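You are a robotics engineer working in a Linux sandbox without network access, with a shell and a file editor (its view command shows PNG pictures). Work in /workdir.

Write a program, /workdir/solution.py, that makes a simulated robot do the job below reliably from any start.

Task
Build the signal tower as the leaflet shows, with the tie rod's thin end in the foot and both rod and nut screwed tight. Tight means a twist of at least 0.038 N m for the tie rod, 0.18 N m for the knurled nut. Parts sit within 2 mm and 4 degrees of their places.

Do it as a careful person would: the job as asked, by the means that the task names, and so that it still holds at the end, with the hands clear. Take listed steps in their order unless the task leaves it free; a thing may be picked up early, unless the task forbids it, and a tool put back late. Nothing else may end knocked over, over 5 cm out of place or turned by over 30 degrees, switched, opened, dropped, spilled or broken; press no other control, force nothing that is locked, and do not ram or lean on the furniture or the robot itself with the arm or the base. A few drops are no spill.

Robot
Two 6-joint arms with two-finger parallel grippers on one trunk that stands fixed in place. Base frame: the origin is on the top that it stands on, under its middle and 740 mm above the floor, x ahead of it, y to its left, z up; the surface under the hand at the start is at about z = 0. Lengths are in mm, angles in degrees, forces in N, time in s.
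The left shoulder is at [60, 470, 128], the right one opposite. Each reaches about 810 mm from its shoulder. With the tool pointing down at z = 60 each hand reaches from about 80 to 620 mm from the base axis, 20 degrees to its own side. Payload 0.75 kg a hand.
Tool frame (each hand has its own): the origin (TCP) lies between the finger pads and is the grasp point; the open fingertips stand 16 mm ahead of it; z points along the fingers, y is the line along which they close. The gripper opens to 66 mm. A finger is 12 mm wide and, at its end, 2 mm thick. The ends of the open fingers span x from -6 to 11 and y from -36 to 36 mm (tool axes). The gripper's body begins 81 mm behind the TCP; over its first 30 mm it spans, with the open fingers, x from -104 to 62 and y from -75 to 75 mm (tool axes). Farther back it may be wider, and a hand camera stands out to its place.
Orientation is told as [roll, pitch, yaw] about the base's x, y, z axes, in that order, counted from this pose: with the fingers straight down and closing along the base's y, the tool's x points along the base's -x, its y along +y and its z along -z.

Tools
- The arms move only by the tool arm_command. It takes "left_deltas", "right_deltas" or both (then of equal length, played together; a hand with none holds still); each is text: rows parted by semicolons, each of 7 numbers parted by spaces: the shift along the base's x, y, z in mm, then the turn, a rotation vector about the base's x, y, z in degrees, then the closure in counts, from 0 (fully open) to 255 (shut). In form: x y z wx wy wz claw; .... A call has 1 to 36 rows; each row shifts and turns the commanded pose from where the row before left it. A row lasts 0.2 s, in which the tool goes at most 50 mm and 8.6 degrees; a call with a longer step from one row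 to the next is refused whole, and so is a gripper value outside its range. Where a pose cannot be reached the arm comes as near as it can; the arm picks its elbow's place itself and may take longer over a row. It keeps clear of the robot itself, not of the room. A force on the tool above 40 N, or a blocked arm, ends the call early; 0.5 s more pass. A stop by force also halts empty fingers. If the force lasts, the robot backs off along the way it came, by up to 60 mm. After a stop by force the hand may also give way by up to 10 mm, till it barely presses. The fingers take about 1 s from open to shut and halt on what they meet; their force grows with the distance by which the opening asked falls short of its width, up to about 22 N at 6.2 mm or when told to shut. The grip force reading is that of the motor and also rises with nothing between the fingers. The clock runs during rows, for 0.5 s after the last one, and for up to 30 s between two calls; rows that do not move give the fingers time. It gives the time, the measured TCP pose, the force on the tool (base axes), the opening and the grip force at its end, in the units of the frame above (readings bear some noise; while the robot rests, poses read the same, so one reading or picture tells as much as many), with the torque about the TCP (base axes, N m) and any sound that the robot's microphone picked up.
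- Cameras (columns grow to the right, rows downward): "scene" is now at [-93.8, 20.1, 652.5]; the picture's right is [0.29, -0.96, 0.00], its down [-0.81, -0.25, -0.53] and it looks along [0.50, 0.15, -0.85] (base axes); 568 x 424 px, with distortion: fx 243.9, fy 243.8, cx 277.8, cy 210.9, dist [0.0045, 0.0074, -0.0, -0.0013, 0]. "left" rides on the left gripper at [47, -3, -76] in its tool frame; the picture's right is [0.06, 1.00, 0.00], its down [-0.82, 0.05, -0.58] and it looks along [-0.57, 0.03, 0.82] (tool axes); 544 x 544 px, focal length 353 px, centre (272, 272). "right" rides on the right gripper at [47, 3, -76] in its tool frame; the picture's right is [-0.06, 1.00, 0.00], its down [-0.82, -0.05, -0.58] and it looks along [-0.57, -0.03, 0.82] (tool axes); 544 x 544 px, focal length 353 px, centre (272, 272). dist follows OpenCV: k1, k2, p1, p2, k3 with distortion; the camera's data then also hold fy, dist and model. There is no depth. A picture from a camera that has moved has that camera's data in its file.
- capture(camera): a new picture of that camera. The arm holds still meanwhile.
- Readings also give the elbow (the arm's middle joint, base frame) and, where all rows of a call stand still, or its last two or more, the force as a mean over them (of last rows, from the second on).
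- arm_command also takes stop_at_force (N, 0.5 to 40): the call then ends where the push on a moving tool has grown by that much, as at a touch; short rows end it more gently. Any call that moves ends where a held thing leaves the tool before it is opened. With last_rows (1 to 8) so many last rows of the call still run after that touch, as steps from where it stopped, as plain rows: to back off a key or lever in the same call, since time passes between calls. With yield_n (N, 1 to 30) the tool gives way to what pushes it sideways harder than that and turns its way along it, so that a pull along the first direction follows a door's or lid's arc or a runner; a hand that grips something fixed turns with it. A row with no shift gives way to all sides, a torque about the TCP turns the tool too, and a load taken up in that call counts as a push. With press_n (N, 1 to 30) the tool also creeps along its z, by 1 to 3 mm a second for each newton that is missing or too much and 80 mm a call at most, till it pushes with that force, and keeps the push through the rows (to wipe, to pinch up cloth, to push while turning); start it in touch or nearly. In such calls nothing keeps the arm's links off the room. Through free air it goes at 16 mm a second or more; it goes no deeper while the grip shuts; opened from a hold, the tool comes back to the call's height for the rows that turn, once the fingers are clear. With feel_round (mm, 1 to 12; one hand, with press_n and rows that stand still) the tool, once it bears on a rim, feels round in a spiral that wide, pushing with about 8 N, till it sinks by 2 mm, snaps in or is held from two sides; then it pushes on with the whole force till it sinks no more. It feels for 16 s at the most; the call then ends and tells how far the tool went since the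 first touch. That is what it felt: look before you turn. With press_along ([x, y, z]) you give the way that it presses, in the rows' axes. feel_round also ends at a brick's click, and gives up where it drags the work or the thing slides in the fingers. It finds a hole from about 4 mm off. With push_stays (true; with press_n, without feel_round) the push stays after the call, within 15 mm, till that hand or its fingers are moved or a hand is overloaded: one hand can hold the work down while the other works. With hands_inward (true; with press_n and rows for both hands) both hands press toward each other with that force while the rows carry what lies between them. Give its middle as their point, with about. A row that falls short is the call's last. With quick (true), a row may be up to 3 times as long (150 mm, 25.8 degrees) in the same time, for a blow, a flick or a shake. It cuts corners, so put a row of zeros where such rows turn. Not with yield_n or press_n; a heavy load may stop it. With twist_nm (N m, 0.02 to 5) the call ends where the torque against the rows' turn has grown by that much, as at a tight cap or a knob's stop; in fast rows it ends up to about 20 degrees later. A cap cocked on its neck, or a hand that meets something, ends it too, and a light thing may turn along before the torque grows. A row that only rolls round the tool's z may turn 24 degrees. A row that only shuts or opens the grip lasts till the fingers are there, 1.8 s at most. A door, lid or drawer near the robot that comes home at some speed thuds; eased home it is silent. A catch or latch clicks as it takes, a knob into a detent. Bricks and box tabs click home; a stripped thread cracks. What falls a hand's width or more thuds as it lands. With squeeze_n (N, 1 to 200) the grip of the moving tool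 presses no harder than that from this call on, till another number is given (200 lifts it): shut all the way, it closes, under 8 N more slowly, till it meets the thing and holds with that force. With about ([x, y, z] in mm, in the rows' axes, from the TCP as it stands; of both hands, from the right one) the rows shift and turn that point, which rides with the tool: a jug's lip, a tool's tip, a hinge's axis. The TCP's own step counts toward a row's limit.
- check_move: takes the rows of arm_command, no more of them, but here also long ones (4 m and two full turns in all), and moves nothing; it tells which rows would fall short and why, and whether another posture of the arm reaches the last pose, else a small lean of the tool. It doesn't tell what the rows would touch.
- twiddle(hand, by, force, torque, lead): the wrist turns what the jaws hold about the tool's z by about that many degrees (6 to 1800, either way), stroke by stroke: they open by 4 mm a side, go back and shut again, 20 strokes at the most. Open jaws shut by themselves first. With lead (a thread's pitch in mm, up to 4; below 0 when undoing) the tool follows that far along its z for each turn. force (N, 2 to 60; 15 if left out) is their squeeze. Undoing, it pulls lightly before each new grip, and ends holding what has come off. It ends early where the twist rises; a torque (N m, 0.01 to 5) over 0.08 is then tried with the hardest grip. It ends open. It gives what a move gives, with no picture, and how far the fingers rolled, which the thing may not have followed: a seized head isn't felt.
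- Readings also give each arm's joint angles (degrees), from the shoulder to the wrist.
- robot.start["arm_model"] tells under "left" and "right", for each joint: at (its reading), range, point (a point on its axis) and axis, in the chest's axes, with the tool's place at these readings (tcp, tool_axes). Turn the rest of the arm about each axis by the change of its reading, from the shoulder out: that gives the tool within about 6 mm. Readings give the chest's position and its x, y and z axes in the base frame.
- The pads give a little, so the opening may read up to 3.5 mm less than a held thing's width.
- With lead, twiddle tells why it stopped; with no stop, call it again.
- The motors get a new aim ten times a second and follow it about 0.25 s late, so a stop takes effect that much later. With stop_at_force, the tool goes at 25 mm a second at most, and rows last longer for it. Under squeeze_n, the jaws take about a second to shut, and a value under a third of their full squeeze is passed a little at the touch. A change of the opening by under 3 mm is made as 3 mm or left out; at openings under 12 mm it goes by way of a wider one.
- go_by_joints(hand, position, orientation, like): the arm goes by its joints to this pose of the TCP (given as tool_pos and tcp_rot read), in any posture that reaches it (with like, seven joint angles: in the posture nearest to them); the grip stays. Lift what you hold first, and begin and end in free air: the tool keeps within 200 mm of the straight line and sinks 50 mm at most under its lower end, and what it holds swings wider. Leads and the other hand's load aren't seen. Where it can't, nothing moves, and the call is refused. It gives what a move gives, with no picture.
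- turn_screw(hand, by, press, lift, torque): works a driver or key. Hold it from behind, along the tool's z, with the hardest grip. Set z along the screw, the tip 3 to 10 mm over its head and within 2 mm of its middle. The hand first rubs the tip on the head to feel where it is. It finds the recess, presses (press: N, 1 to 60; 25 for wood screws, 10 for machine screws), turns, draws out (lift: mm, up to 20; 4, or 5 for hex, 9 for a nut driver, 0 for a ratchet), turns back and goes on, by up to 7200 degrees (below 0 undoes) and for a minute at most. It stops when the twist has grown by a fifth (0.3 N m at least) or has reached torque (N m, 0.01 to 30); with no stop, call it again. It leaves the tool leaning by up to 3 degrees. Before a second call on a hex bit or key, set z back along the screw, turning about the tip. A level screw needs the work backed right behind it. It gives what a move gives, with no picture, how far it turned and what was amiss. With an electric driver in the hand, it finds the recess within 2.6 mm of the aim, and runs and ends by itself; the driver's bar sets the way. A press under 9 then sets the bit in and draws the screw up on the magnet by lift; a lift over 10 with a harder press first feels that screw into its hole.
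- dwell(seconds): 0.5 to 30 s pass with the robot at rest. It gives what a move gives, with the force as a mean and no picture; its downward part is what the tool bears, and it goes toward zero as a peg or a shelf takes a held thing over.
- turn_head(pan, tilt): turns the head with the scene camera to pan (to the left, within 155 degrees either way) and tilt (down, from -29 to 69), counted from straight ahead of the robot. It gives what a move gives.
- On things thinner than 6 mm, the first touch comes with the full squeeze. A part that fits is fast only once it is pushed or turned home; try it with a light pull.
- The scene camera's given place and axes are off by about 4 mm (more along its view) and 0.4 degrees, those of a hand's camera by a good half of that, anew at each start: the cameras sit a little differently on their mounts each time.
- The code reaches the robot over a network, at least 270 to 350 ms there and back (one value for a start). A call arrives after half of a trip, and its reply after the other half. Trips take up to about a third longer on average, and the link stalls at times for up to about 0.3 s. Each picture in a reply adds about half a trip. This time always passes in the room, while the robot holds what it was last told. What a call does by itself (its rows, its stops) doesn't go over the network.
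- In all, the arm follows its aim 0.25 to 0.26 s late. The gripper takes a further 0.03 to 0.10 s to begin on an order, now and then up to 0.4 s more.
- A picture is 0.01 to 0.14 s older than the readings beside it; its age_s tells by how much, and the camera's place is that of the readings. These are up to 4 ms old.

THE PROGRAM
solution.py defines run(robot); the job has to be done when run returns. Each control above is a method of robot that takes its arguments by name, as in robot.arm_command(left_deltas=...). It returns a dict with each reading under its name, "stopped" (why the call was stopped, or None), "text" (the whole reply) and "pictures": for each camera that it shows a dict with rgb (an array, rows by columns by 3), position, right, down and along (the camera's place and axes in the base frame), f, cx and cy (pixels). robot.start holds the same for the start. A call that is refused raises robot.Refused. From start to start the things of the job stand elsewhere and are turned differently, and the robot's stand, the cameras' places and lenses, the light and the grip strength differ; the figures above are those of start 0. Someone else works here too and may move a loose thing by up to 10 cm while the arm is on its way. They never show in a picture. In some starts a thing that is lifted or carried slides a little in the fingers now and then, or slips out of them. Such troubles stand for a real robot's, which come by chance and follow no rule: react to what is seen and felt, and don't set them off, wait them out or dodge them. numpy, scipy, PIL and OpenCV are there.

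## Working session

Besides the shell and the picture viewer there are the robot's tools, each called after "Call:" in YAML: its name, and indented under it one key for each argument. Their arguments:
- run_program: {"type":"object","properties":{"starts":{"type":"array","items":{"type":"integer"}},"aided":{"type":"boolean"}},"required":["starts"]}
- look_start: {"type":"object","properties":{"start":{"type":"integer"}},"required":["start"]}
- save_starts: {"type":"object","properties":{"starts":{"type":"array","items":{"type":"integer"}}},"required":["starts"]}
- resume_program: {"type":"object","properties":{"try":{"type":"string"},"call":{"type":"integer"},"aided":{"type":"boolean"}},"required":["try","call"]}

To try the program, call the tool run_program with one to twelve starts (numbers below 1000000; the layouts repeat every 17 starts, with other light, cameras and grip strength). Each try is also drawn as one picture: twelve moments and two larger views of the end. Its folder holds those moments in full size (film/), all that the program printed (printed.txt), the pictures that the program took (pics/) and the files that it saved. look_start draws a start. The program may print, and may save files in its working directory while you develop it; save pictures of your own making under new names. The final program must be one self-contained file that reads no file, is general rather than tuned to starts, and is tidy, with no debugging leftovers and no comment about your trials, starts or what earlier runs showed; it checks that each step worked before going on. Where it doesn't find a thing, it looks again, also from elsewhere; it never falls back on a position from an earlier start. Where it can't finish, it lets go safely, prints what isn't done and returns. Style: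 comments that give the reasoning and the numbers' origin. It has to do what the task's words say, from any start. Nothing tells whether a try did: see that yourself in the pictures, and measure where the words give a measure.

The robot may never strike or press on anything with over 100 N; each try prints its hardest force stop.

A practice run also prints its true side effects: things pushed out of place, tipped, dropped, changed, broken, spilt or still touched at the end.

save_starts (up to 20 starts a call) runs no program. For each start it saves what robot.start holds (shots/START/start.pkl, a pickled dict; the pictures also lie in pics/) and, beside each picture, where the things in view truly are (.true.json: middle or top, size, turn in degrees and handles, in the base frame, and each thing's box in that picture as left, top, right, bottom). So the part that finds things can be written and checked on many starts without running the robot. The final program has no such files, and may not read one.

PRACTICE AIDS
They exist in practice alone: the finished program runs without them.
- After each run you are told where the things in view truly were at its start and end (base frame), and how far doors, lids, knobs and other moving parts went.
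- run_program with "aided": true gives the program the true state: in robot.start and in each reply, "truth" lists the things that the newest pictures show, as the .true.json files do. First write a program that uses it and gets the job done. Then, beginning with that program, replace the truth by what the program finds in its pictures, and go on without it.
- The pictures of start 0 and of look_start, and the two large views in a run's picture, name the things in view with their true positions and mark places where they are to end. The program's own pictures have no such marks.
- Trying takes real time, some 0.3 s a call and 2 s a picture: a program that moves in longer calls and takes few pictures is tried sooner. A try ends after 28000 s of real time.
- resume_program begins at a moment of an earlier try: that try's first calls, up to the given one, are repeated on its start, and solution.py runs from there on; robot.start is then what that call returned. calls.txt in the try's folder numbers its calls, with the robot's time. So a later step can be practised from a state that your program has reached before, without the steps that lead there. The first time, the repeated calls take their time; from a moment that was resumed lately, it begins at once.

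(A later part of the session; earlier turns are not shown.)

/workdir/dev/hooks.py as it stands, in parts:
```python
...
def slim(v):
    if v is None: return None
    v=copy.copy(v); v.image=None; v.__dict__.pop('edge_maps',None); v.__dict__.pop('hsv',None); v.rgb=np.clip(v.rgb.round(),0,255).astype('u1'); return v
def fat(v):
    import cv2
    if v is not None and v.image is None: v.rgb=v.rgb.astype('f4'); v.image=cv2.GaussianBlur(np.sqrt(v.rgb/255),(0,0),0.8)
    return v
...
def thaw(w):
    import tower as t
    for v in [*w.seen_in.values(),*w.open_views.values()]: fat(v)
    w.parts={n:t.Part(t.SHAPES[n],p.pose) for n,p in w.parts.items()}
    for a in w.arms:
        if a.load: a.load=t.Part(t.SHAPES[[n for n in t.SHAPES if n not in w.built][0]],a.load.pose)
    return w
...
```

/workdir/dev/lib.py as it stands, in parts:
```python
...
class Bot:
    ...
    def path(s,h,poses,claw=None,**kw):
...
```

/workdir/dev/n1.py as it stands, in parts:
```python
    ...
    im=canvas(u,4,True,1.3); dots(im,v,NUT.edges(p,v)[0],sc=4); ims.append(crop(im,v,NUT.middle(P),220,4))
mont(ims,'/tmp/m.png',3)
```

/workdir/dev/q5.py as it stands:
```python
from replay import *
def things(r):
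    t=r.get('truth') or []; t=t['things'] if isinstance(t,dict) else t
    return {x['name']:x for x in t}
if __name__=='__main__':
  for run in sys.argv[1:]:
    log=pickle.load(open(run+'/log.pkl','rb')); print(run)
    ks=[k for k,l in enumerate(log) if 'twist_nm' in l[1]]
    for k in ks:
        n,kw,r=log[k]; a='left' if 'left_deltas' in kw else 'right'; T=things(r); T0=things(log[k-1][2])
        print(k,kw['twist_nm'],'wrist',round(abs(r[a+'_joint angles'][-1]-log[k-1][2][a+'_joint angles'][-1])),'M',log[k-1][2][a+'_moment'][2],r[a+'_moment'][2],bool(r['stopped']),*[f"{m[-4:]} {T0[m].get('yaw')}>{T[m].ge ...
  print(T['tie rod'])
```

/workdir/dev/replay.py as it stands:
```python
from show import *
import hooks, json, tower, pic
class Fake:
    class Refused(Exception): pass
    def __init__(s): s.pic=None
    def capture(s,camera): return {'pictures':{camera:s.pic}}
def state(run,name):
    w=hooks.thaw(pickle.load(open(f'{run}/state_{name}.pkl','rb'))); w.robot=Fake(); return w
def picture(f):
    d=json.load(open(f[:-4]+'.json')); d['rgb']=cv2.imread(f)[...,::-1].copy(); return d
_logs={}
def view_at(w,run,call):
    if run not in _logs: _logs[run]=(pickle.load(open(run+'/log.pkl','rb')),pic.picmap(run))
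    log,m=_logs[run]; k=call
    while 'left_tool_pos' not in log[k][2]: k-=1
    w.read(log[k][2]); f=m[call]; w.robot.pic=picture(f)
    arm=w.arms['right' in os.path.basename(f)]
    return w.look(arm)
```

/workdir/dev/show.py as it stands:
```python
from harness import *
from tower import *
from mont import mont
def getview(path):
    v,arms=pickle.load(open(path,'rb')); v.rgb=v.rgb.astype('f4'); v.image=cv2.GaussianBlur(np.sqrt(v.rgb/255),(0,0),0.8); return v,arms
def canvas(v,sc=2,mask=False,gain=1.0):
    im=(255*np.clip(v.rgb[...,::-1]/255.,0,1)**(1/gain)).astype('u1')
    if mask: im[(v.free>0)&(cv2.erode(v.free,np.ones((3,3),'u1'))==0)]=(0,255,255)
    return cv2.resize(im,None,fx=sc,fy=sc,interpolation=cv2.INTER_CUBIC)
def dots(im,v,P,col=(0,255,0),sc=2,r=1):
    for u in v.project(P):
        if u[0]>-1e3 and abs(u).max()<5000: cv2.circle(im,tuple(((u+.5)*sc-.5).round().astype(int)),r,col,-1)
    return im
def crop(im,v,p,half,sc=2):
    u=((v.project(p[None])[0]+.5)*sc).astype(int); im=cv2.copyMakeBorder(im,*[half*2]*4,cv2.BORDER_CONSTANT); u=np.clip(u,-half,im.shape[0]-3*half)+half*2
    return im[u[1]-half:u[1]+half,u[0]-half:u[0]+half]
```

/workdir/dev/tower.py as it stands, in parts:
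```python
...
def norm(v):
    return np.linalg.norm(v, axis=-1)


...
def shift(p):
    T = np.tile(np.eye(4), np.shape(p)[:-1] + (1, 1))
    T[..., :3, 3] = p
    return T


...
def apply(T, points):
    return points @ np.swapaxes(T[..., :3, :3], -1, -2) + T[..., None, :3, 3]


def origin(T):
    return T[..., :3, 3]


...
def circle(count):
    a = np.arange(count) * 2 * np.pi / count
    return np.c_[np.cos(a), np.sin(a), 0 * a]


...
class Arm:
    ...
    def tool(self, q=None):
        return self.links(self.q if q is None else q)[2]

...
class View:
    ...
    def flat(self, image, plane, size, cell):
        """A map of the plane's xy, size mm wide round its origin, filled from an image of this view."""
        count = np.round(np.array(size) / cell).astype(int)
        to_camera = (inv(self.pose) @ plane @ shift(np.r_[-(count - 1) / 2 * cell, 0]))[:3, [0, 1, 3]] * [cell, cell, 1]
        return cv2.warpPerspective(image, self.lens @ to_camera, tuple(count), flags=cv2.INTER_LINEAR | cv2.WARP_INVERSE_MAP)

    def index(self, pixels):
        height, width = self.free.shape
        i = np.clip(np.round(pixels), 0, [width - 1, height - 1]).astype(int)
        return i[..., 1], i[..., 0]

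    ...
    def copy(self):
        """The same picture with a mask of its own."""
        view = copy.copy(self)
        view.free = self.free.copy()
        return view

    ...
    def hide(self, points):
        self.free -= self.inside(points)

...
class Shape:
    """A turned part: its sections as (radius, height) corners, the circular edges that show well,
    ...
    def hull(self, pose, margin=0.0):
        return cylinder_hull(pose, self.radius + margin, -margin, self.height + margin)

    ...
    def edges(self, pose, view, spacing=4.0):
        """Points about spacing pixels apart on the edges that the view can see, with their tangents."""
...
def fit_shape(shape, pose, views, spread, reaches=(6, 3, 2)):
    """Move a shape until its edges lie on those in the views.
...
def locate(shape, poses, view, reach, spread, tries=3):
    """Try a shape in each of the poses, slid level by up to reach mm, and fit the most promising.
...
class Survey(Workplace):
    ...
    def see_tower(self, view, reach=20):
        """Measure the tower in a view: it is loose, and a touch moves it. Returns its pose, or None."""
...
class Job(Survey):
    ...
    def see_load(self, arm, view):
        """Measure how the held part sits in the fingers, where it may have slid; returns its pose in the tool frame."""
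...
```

```bash
cd /workdir; cat > dev/v7.py <<'E'
from replay import *
import glob
def load(f):
    w,vs=pickle.load(open(f,'rb')); return hooks.thaw(w),[hooks.fat(v) for v in vs]
if __name__=='__main__':
  ims=[]
  for f in sys.argv[1:]:
    w,(v,)=load(f); arm=[a for a in w.arms if a.load][0]
    im=canvas(v,2,gain=1.3)
    held=w.see_load(arm,v); v.hide(arm.load.shape.hull(arm.tool(v.q)@held,1)); T=w.see_tower(v)
    dots(im,v,ROD.edges(T@shift(Z*SEATS['rod']),v,8)[0],(0,255,0)); dots(im,v,arm.load.shape.edges(arm.tool(v.q)@held,v,10)[0],(0,0,255))
    ims.append(cv2.resize(im,(760,760),interpolation=cv2.INTER_AREA))
  cv2.imwrite('/tmp/m.png',np.hstack(ims))
E
cd dev; python3 v7.py ../runs/032_start29/view_0215_white_over.pkl ../runs/032_start18/view_0*_red_over.pkl
```

```text
(no output)
```

View /tmp/m.png

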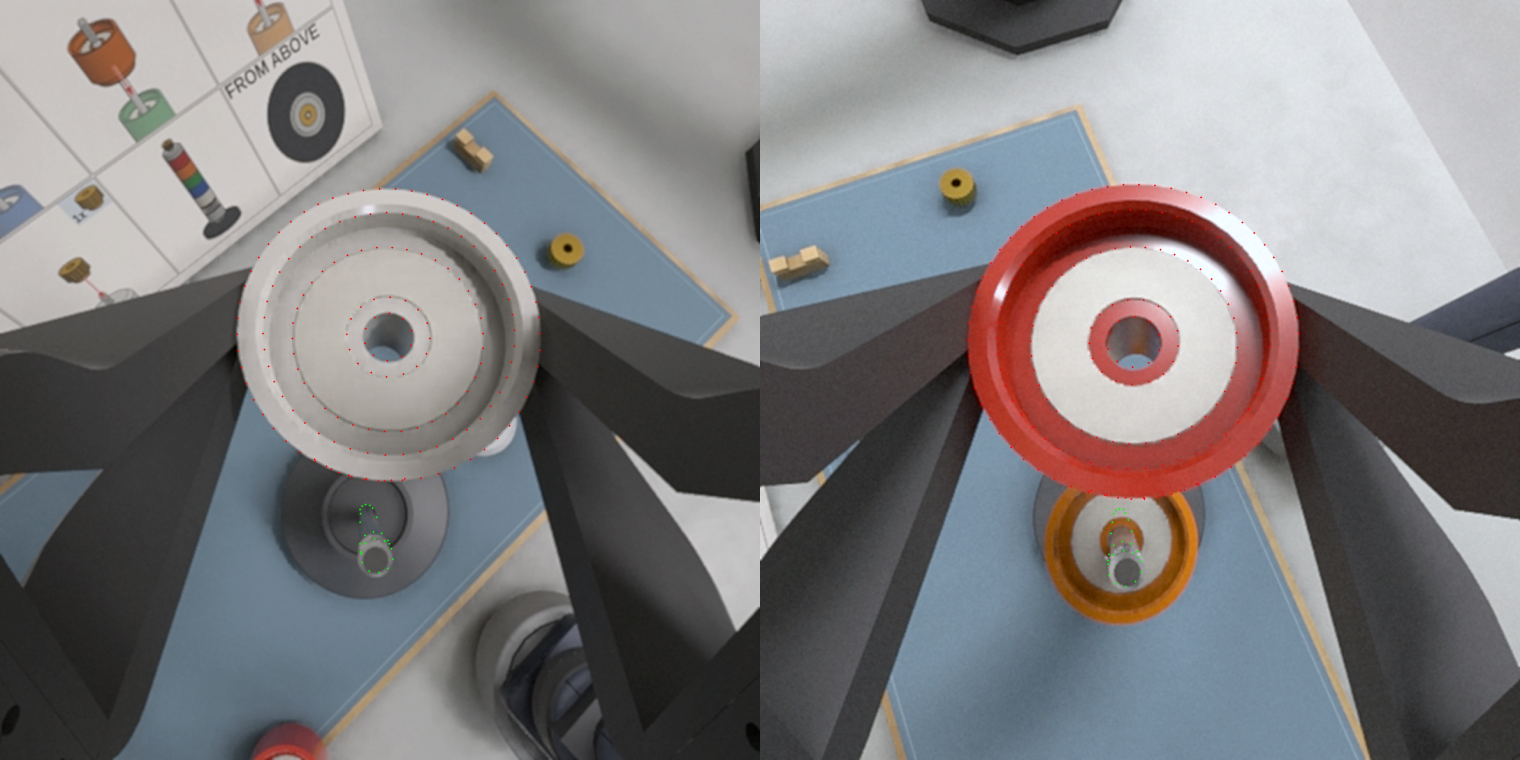

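```bash
cd /workdir/dev; cat > v8.py <<'E'
from v7 import *
fs=sorted(glob.glob('../runs/03[0-2]*/view_*_over.pkl')); ims=[]
for r0 in (2.9,):
  TOP=Shape(ROD.sections,[(r0,204),(3.8,203.2)],[])
  for f in fs:
    w,(v,)=load(f); arm=[a for a in w.arms if a.load][0]
    held=w.see_load(arm,v); v.hide(arm.load.shape.hull(arm.tool(v.q)@held,1)); T=w.see_tower(v)
    P=T@shift(Z*SEATS['rod'])
    Q,s=fit_shape(TOP,P,[v],[1.5,1.5,0.3,0.01],(6,3,2,2))
    print(f[8:],round(s,2),(origin(Q)-origin(P)).round(1),round(norm(apply(P,Z[None]*204)[0]-origin(v.pose))))
    im=canvas(v,4,gain=1.3); dots(im,v,TOP.edges(Q,v,8)[0],(0,255,0),4); dots(im,v,apply(P,Z[None]*204),(0,0,255),4,2); dots(im,v,apply(Q,Z[None]*204),(0,255,0),4,2)
    ims.append(crop(im,v,apply(P,Z[None]*204)[0],80,4))
while len(ims)%9: ims.append(ims[0]*0)
cv2.imwrite('/tmp/m.png',np.vstack([np.hstack(ims[k:k+9]) for k in range(0,len(ims),9)]))
E
python3 v8.py | awk '{printf "%s | ", $0; if (NR%2==0) print ""}' | sed 's/view_//g; s/_over.pkl//g'
```

```text
031_start0/0119_buzzer 0.8 [-0.4  0.3  0. ] 121 | 031_start0/0140_white 0.9 [0.  0.3 0. ] 120 | 
031_start0/0161_blue 0.9 [0.6 0.3 0. ] 124 | 031_start0/0177_blue 0.85 [0.8 0.1 0. ] 117 | 
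031_start0/0196_green 0.85 [ 0.4 -0.4  0. ] 118 | 031_start0/0215_orange 0.75 [ 0.6 -0.   0. ] 119 | 
031_start0/0235_red 0.75 [ 0.2 -0.4  0. ] 120 | 031_start0/0253_cover 0.7 [0.5 0.  0. ] 120 | 
031_start0/0274_nut 0.8 [-0.4 -0.4  0. ] 118 | 031_start10/0140_buzzer 0.8 [-0.3  0.2  0. ] 120 | 
031_start10/0164_white 0.6 [-0.1  0.1  0. ] 127 | 031_start10/0173_white 0.7 [-0.1  0.2  0. ] 125 | 
031_start10/0194_blue 0.5 [-0.3  0.2 -0. ] 125 | 031_start10/0214_green 0.6 [-0.2 -0.1 -0. ] 123 | 
031_start10/0234_orange 0.7 [-0.3 -0.4  0. ] 123 | 031_start10/0261_red 0.7 [0.2 0.6 0. ] 122 | 
031_start10/0280_cover 0.6 [-0.2 -0.5  0. ] 122 | 031_start10/0291_cover 0.8 [-0.2 -0.6  0. ] 123 | 
031_start10/0329_nut 0.65 [-0.2 -0.2  0. ] 119 | 031_start3/0118_buzzer 0.9 [0.1 0.  0. ] 122 | 
031_start3/0148_white 0.8 [-0.4 -0.4  0. ] 120 | 031_start3/0166_blue 0.95 [-0.4  0.2  0. ] 122 | 
031_start3/0185_green 0.45 [-0.1 -0.1  0. ] 120 | 031_start3/0208_orange 0.85 [0.1 0.6 0. ] 118 | 
031_start3/0226_red 0.85 [-0.6 -0.5  0. ] 116 | 031_start3/0236_red 0.45 [0.1 0.2 0. ] 115 | 
031_start3/0257_cover 0.85 [-0.6  0.5  0. ] 120 | 031_start3/0282_nut 0.5 [-0.3  0.  -0. ] 118 | 
031_start5/0141_buzzer 0.8 [-0.3 -0.1  0. ] 122 | 031_start5/0160_white 0.75 [-0.5  0.1  0. ] 122 | 
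031_start5/0183_blue 0.45 [-0.1 -0.   0. ] 122 | 031_start5/0202_green 0.45 [-0.4 -0.3  0. ] 121 | 
031_start5/0221_orange 0.55 [-0.2  0.3 -0. ] 121 | 031_start5/0233_orange 0.4 [ 0.2  0.2 -0. ] 122 | 
031_start5/0255_red 0.7 [-0.   0.1  0. ] 121 | 031_start5/0273_cover 0.6 [ 0.2 -0.4  0. ] 123 | 
032_start18/0188_buzzer 0.9 [-0.3 -0.4  0. ] 116 | 032_start18/0214_white 0.8 [-0.2 -0.4  0. ] 118 | 
032_start18/0239_blue 0.7 [-0.3  0.5  0. ] 117 | 032_start18/0263_green 0.45 [-0.1 -0.1 -0. ] 117 | 
032_start18/0287_orange 0.8 [-0.2  0.7  0. ] 117 | 032_start18/0310_red 0.7 [-0.2  0.9  0. ] 117 | 
032_start18/0334_cover 0.85 [-0.4  0.4  0. ] 119 | 032_start18/0357_nut 0.6 [-0.   0.3 -0. ] 117 | 
032_start24/0172_buzzer 0.8 [-0.1 -0.3  0. ] 114 | 032_start24/0198_white 0.8 [-0.1 -0.5  0. ] 122 | 
032_start24/0223_blue 0.8 [0.1 0.6 0. ] 121 | 032_start24/0246_green 0.95 [-0.2  0.2  0. ] 120 | 
032_start24/0269_orange 0.45 [0.1 0.2 0. ] 122 | 032_start24/0296_red 0.8 [ 0.1 -0.5  0. ] 121 | 
032_start24/0322_cover 0.75 [0.3 0.4 0. ] 117 | 032_start24/0346_nut 0.55 [ 0.4 -0.6  0. ] 119 | 
032_start25/0166_buzzer 0.85 [0. 0. 0.] 116 | 032_start25/0193_white 0.5 [0.3 0.1 0. ] 120 | 
032_start25/0220_blue 0.8 [-0.5 -0.   0. ] 116 | 032_start25/0247_green 0.55 [-0.1  0.  -0. ] 122 | 
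032_start25/0280_orange 0.4 [-0.5 -0.3  0. ] 117 | 032_start25/0303_red 0.95 [-0.4  0.4  0. ] 122 | 
032_start25/0333_cover 0.8 [-0.4  0.4  0. ] 118 | 032_start25/0343_cover 0.8 [-0.4  0.4  0. ] 116 | 
032_start25/0366_nut 0.8 [ 0.3 -0.3  0. ] 119 | 032_start29/0187_buzzer 0.8 [-0.1  0.   0. ] 113 | 
032_start29/0215_white 0.25 [ 0.1  0.  -0. ] 121 | 032_start29/0227_white 0.8 [-0.2  0.8  0. ] 120 | 
032_start29/0237_white 0.8 [-0.3  0.7  0. ] 121 | 032_start29/0247_white 0.85 [-0.4  0.8  0. ] 121 | 
032_start29/0273_blue 0.6 [0.5 0.6 0. ] 115 | 032_start29/0297_green 0.4 [-0.1 -0.  -0. ] 122 | 
032_start29/0321_orange 0.65 [0.6 0.1 0. ] 120 | 032_start29/0346_red 0.5 [-0.2  0.3  0. ] 122 | 
032_start29/0371_cover 0.95 [0.2 0.6 0. ] 117 | 032_start29/0402_nut 0.65 [-0.3 -0.   0. ] 114 | 
032_start31/0159_buzzer 0.75 [-0.1 -0.   0. ] 114 | 032_start31/0185_white 0.9 [0.4 0.  0. ] 120 | 
032_start31/0209_blue 0.4 [0.1 0.  0. ] 113 | 032_start31/0233_green 0.8 [ 0.3 -0.2  0. ] 117 | 
032_start31/0257_orange 0.55 [ 0.  -0.6 -0. ] 120 | 032_start31/0280_red 0.8 [0.1 0.9 0. ] 120 | 
032_start31/0305_cover 0.75 [0.5 0.1 0. ] 114 | 032_start31/0329_nut 0.65 [0.5 0.1 0. ] 114 | 
```

View /tmp/m.png

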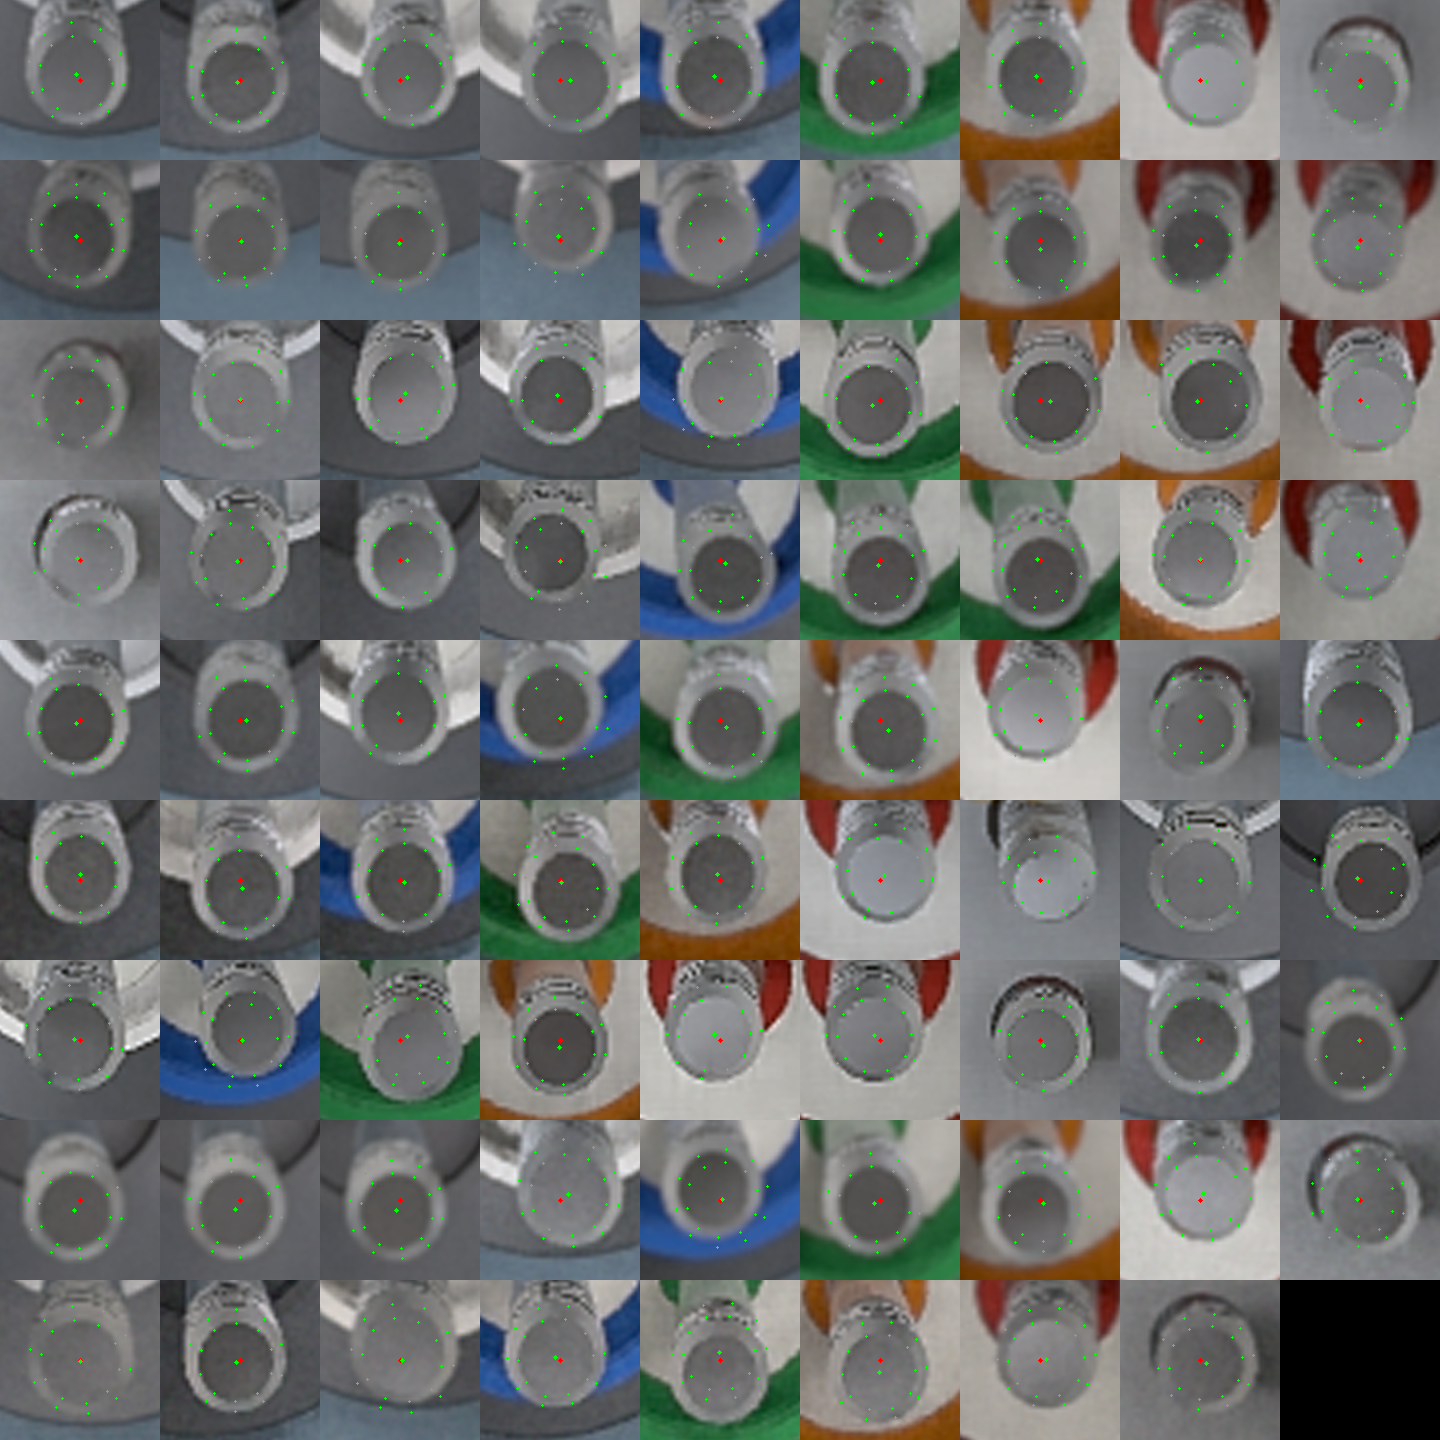

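```bash
cd /workdir/dev; cat > v9.py <<'E'
from v7 import *
def find_rod_top(view, top):
    image = view.flat(view.image, top, (13, 13), 0.1)
    slope = np.sqrt(sum((cv2.Sobel(image, -1, *order, scale=1 / 8) ** 2).sum(2) for order in ((1, 0), (0, 1))))
    r = np.hypot(*np.mgrid[-40:41, -40:41]) / 10
    rim, face = np.abs(r - R0) < 0.2, r < R1
    votes = cv2.matchTemplate(slope / (slope + C), (rim / rim.sum() - W*face / face.sum()).astype(np.float32), cv2.TM_CCORR)
    _, score, _, at = cv2.minMaxLoc(votes)
    return np.r_[(np.array(at) - (len(votes) - 1) / 2) * 0.1, 0], score
R0,R1,C,W=3.0,2.5,0.003,1.5
if not os.path.exists('/tmp/tops.pkl'):
  D=[]
  for f in sorted(glob.glob('../runs/03[0-2]*/view_*_over.pkl')):
    w,(v,)=load(f); arm=[a for a in w.arms if a.load][0]
    held=w.see_load(arm,v); v.hide(arm.load.shape.hull(arm.tool(v.q)@held,1)); T=w.see_tower(v)
    D.append((f,hooks.slim(v),T@shift(Z*ROD_TOP)))
  pickle.dump(D,open('/tmp/tops.pkl','wb'))
ims=[]; S=[]
for f,v,P in pickle.load(open('/tmp/tops.pkl','rb')):
    hooks.fat(v); d,s=find_rod_top(v,P); S.append((s,norm(d)))
    im=canvas(v,4,gain=1.3); dots(im,v,apply(P,d+circle(16)*3.0),(0,255,0),4); dots(im,v,apply(P,d[None]*0),(0,0,255),4,2); dots(im,v,apply(P,d[None]),(0,255,0),4,2)
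    c=crop(im,v,origin(P),80,4).copy(); cv2.putText(c,'%.2f'%s,(2,14),0,0.5,(0,255,255)); ims.append(c); v.image=v.rgb=None
while len(ims)%9: ims.append(ims[0]*0)
cv2.imwrite('/tmp/m.png',np.vstack([np.hstack(ims[k:k+9]) for k in range(0,len(ims),9)]))
print(np.percentile(np.array(S),[0,10,50,90,100],axis=0).round(2).tolist())
E
python3 v9.py
```

```text
[[-0.12, 0.07], [-0.01, 0.25], [0.14, 0.62], [0.32, 1.05], [0.37, 1.42]]
```

View /tmp/m.png

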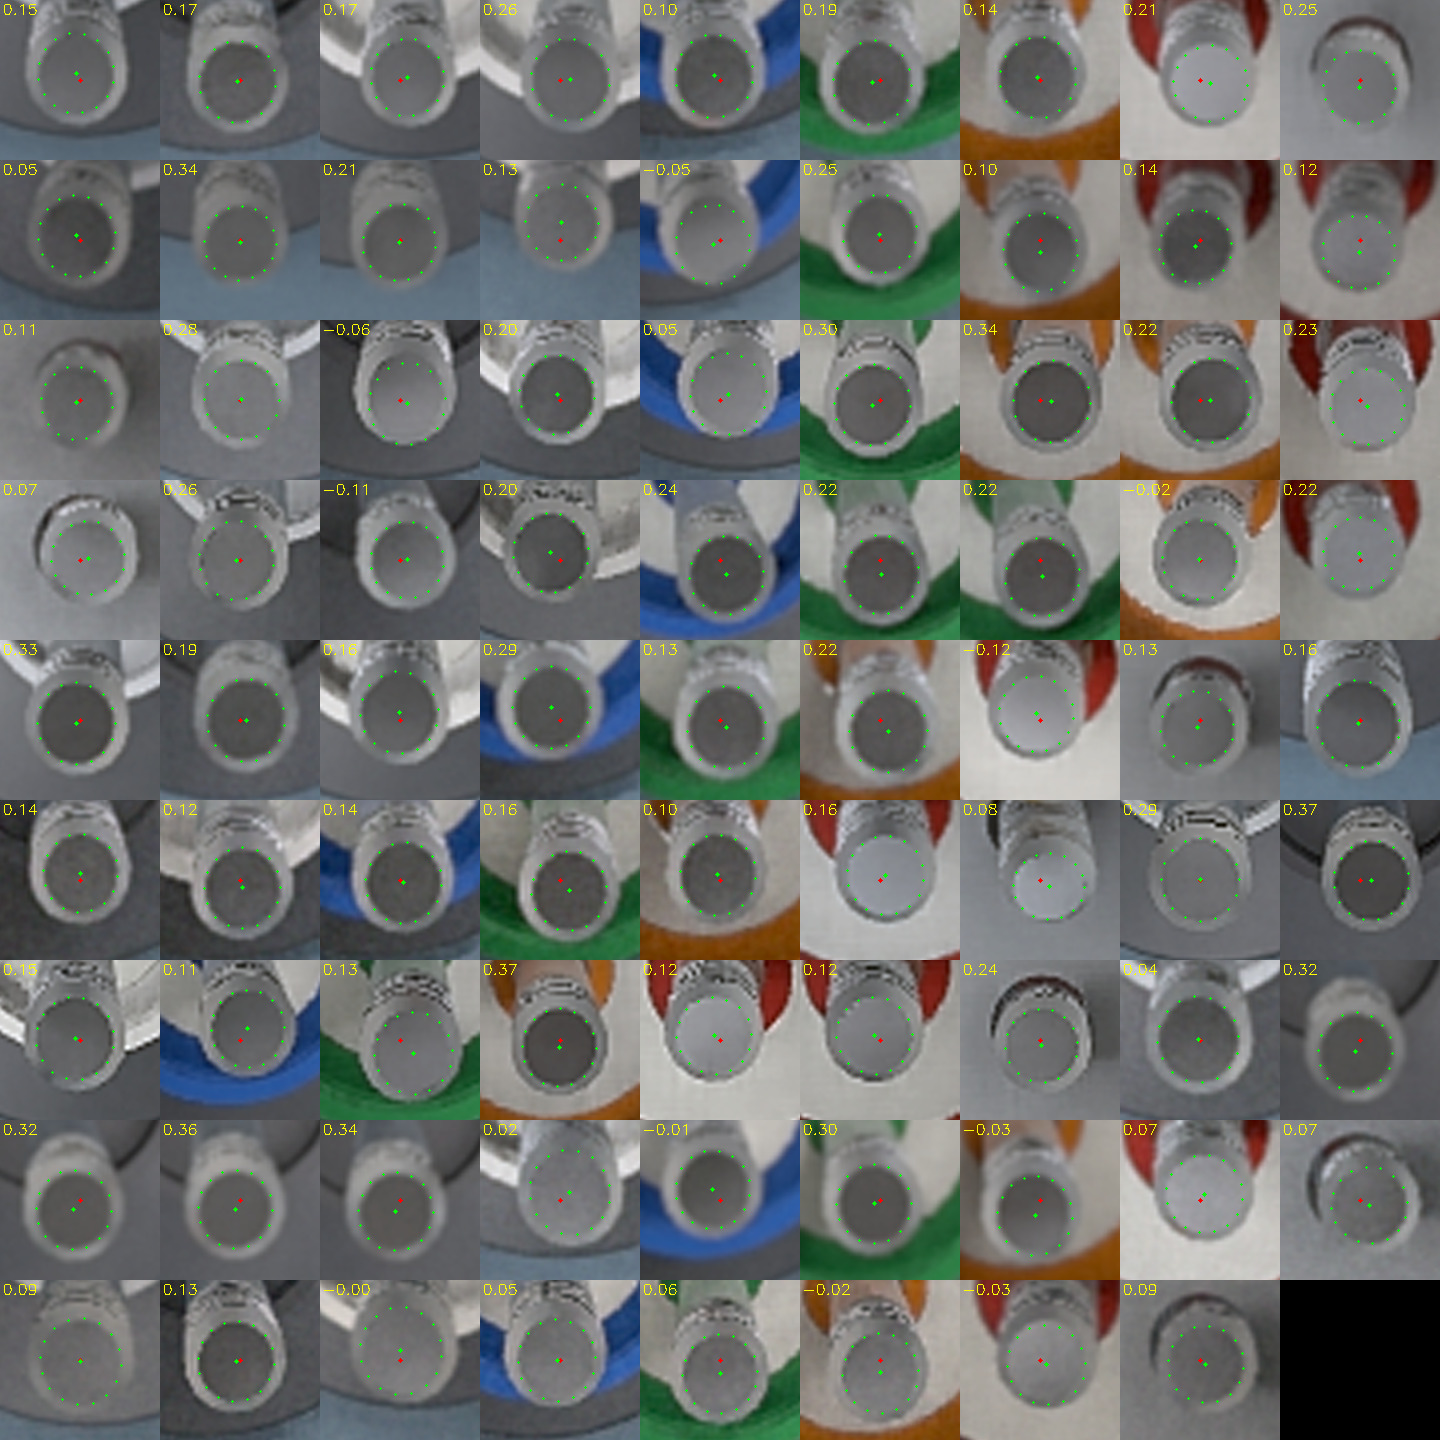

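```bash
cd /workdir/dev; cat > v10.py <<'E'
from v7 import *
names=list(SHAPES); R={}
for f in sorted(glob.glob('../runs/03[0-2]*/view_*_after.pkl')):
    w,(v,)=load(f); name=w.built[-1]; k=names.index(name)
    out=[]
    for n,up in ((name,0),(name,4),(names[min(k+1,8)],0)):
        P=w.tower@shift(Z*(SEATS[n]+up+6*(n=='nut')))
        Q,s=max(locate(SHAPES[n],[P],v,4,[2,2,1.5,0.3]),key=lambda a:a[1])
        out+=[s,origin(Q)[2]-origin(P)[2]]
    R.setdefault(name,[]).append(out)
for n in R:
    a=np.array(R[n]); print(n,len(a),'min',a.min(0).round(2).tolist(),'max',a.max(0).round(2).tolist())
ims=[]
for f in sorted(glob.glob('../runs/032_start18/view_*_after.pkl')):
    w,(v,)=load(f); ims.append(cv2.resize(canvas(v,1),(380,380)))
cv2.imwrite('/tmp/m.png',np.vstack([np.hstack(ims[:4]),np.hstack(ims[4:8])]))
E
python3 v10.py
```

```text
buzzer 9 min [0.5, -0.15, 0.28, -1.21, 0.3, -0.82] max [0.78, 0.39, 0.46, 0.04, 0.49, 0.14]
white 9 min [0.66, -0.14, 0.35, -1.22, 0.3, -0.44] max [0.75, 0.72, 0.53, 0.01, 0.45, 0.19]
blue 9 min [0.72, -0.5, 0.31, -1.12, 0.27, -0.7] max [0.85, 0.41, 0.43, -0.43, 0.66, 0.09]
green 9 min [0.79, -0.35, 0.32, -1.4, 0.27, -0.65] max [0.83, 0.22, 0.46, 0.0, 0.51, -0.15]
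orange 9 min [0.73, -0.26, 0.35, -1.42, 0.37, -0.9] max [0.79, 0.14, 0.47, -0.66, 0.52, 0.02]
red 9 min [0.76, -0.63, 0.27, -1.36, 0.36, -1.04] max [0.85, -0.22, 0.44, -0.08, 0.43, -0.53]
cover 9 min [0.81, -0.98, 0.38, -3.16, 0.0, -0.14] max [0.9, -0.69, 0.61, -0.65, 0.33, 0.33]
nut 8 min [0.5, -0.65, 0.44, -1.61, 0.5, -0.65] max [0.8, 1.58, 0.76, 0.36, 0.8, 1.58]
```

View /tmp/m.png

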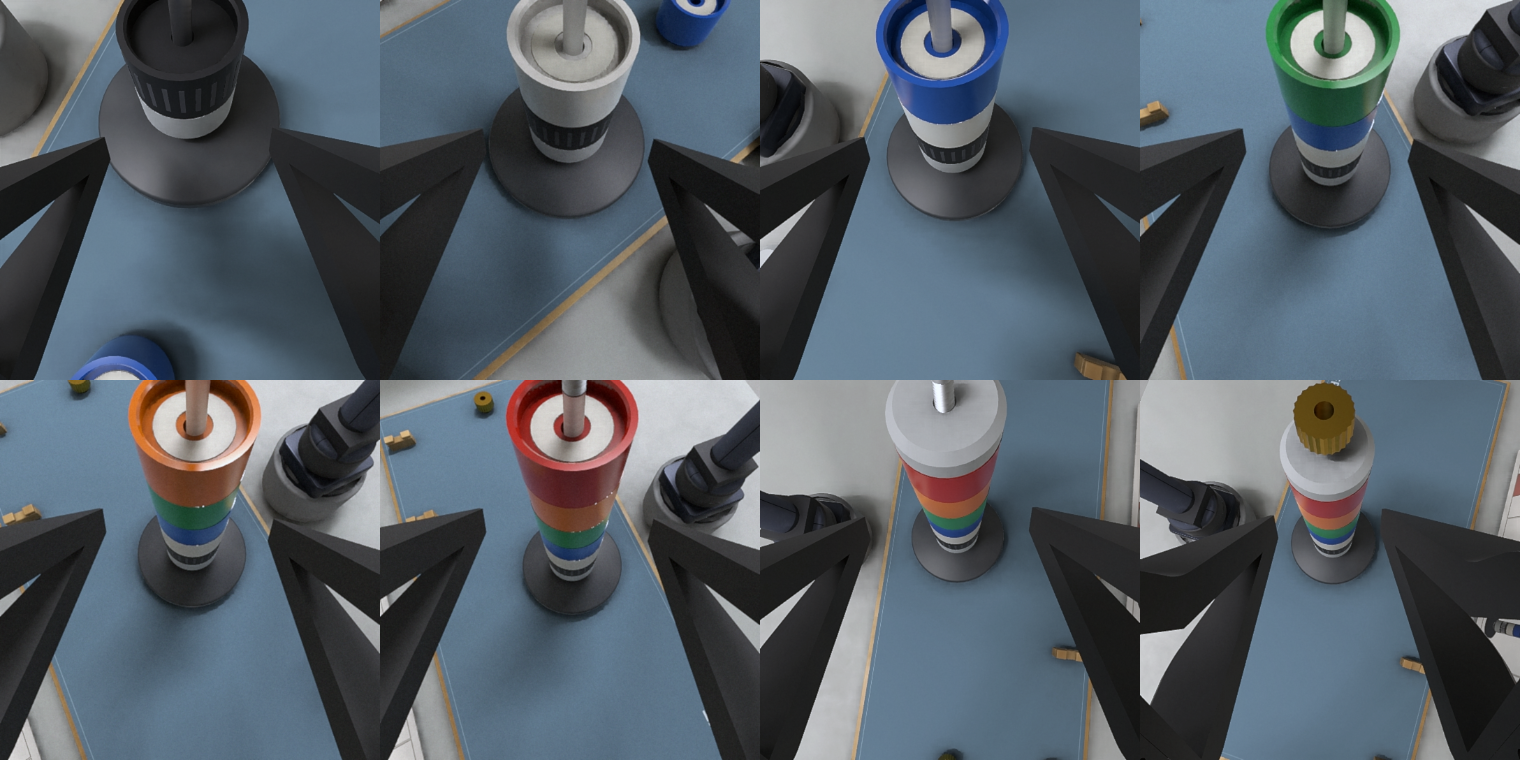

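```bash
cd /workdir; grep -h "  rod \|  foot " runs/032*/trace.txt | cut -c1-150 | head -40; python3 - <<'E'
import sys,glob; sys.path.insert(0,'dev')
from q5 import *
# any part that moved while nobody held it
for run in sorted(glob.glob('runs/03[12]*')):
    try: log=pickle.load(open(run+'/log.pkl','rb'))
    except Exception as e: continue
    last={}
    for k,(n,kw,r) in enumerate(log):
        if 'left_tool_pos' not in r: continue
        for m,x in things(r).items():
            c=np.array(x['centre'])
            if m in last and norm(c-last[m][0])>6 and c[2]<45 and last[m][0][2]<45:
                d=min(norm(c-r[a+'_tool_pos']) for a in ('left','right'))
                if d>50: print(run,last[m][1],k,m,last[m][0],c,round(d))
            last[m]=(c,k)
E
```

```text
[88 197]   foot 1 [ 0.   0.  -0.3]
[88 197]   foot 0.8108108108108109 [-0.3 -0.3  0.1]
[88 197]   rod 0.93 [ 0.3  0.5 -1.4  0.  -0.4  0. ] tip [-0.6  0.  28.8]
[101 220]   foot 1 [ 0.   0.  -0.3]
[101 220]   foot 0.65625 [-0.2 -0.2  0. ]
[101 220]   rod 0.89 [-0.3 -0.3 -0.1 -0.1  0.  -0. ] tip [-0.9 -1.8  2.5]
[113 240]   foot 1 [ 0.   0.  -0.3]
[113 240]   foot 0.6451612903225806 [ 0.2 -0.6  0. ]
[113 240]   rod 0.89 [ 0.1 -0.   0.1  0.  -0.   0. ] tip [-0.   0.8  3.8]
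[118 249]   foot 1 [0.  0.  0.3]
[118 249]   foot 0.46875 [-0.4 -0.   0. ]
[118 249]   rod 0.92 [ 2.9  0.1 -0.1 -0.1 -1.3  0. ] tip [ 0.4  0.2 -2.4]
[88 177]   foot 1 [ 0.   0.  -0.1]
[88 177]   foot 0.6122448979591837 [-0.1 -0.7 -0. ]
[88 177]   rod 0.9 [-0.8  0.2 -0.  -0.  -0.2 -0. ] tip [-0.9  1.1 29.6]
[97 193]   foot 1 [0.  0.  0.1]
[97 193]   foot 0.55 [ 0.2 -0.6 -0.1]
[97 193]   rod 0.88 [ 0.  -0.4 -0.6 -0.  -0.2  0. ] tip [1.1 0.4 5.1]
[102 201]   foot 1 [0. 0. 0.]
[102 201]   foot 0.5 [ 0.2 -0.3 -0.1]
[102 201]   rod 0.91 [-0.1 -0.1  0.3  0.   0.1 -0. ] tip [ 0.  -0.7  5.1]
[107 213]   foot 1 [ 0.  0. -0.]
[107 213]   foot 0.46153846153846156 [-0.3 -0.3 -0. ]
[107 213]   rod 0.86 [ 1.1  1.2  0.7  0.4 -0.4  0. ] tip [ 0.2  0.1 -2.7]
[90 203]   foot 1 [0.  0.  0.1]
[90 203]   foot 0.6170212765957447 [ 0.1 -0.3  0. ]
[90 203]   rod 0.91 [-0.5 -0.2 -0.2 -0.1 -0.3  0. ] tip [-0.7  1.6 30. ]
[98 217]   foot 1 [0.  0.  0.1]
[98 217]   foot 0.4594594594594595 [-0.2 -0.1  0.1]
[98 217]   rod 0.92 [ 0.1  0.2 -0.4  0.   0.1  0. ] tip [ 0.2 -0.3  3.4]
[103 226]   foot 1 [0. 0. 0.]
[103 226]   foot 0.5277777777777778 [0.1 0.  0. ]
[103 226]   rod 0.89 [ 1.3  0.8  0.6  0.6 -0.7 -0. ] tip [-0.   0.  -2.9]
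[87 203]   foot 1 [0.  0.  0.4]
[87 203]   foot 0.6545454545454545 [ 0.6 -0.1  0.1]
[87 203]   rod 0.84 [-0.9 -0.7  0.3 -0.1 -0.2 -0. ] tip [-1.3  1.  31. ]
[98 221]   foot 1 [0.  0.  0.4]
[98 221]   foot 0.4523809523809524 [ 0.8 -0.   0. ]
[98 221]   rod 0.86 [ 0.1 -0.3 -0.3 -0.  -0.2  0. ] tip [0.9 0.5 3.9]
[110 241]   foot 1 [0.  0.  0.6]
runs/032_start25 262 264 orange lamp tier [316. 238.  26.] [314. 217.  26.] 68
runs/032_start25 264 265 orange lamp tier [314. 217.  26.] [310. 182.  26.] 85
```

```bash
cd /workdir; python3 - <<'E'
import sys,glob; sys.path.insert(0,'dev')
from q5 import *
log=pickle.load(open('runs/032_start25/log.pkl','rb'))
for k in range(257,272):
    n,kw,r=log[k]; T=things(r); c=np.array(T['orange lamp tier']['centre']) if 'orange lamp tier' in T else None
    print(k,n,r.get('time_s'),c,[round(norm(np.array([316,238,26])-r[a+'_tool_pos'])) for a in ('left','right') if a+'_tool_pos' in r])
E
grep -n "orange" runs/032_start25/trace.txt | cut -c1-140
```

```text
257 arm_command 642.5 [316. 238.  26.] [361, 716]
258 arm_command 647.5 [316. 238.  26.] [310, 716]
259 arm_command 649.6 [316. 238.  26.] [306, 716]
260 arm_command 651.4 [316. 238.  26.] [305, 716]
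261 arm_command 653.3 [316. 238.  26.] [260, 715]
262 dwell 654.8 [316. 238.  26.] [259, 715]
263 capture None [316. 238.  26.] []
264 arm_command 658.9 [314. 217.  26.] [65, 715]
265 go_by_joints 660.1 [310. 182.  26.] [65, 715]
266 dwell 661.7 [310. 182.  26.] [64, 716]
267 capture None [310. 182.  26.] []
268 arm_command 666.8 [310. 182.  26.] [83, 716]
269 go_by_joints 668.8 [310. 182.  26.] [84, 716]
270 dwell 670.4 [310. 182.  26.] [84, 716]
271 capture None [310. 182.  26.] []
3:[68 111] found orange [  5.7 268.   25.6] 0
92:[267 662] confirm orange 0.2 [  5.7 -37.3  -0.2] False
93:[267 662] found orange [ -0.2 212.8  25.7] 0
94:[271 670] confirm orange 0.96 [ 0.5 -0.1  0.1] True
95:[271 670] found orange [  0.3 212.6  25.9] 1
96:[274 681] take orange [ 0.9 -0.4 -0.2] 47.2 [-27.2  19.7 118.  -55.   60.8 -48.6]
106:[289 711] ==== CHECKPOINT orange
```

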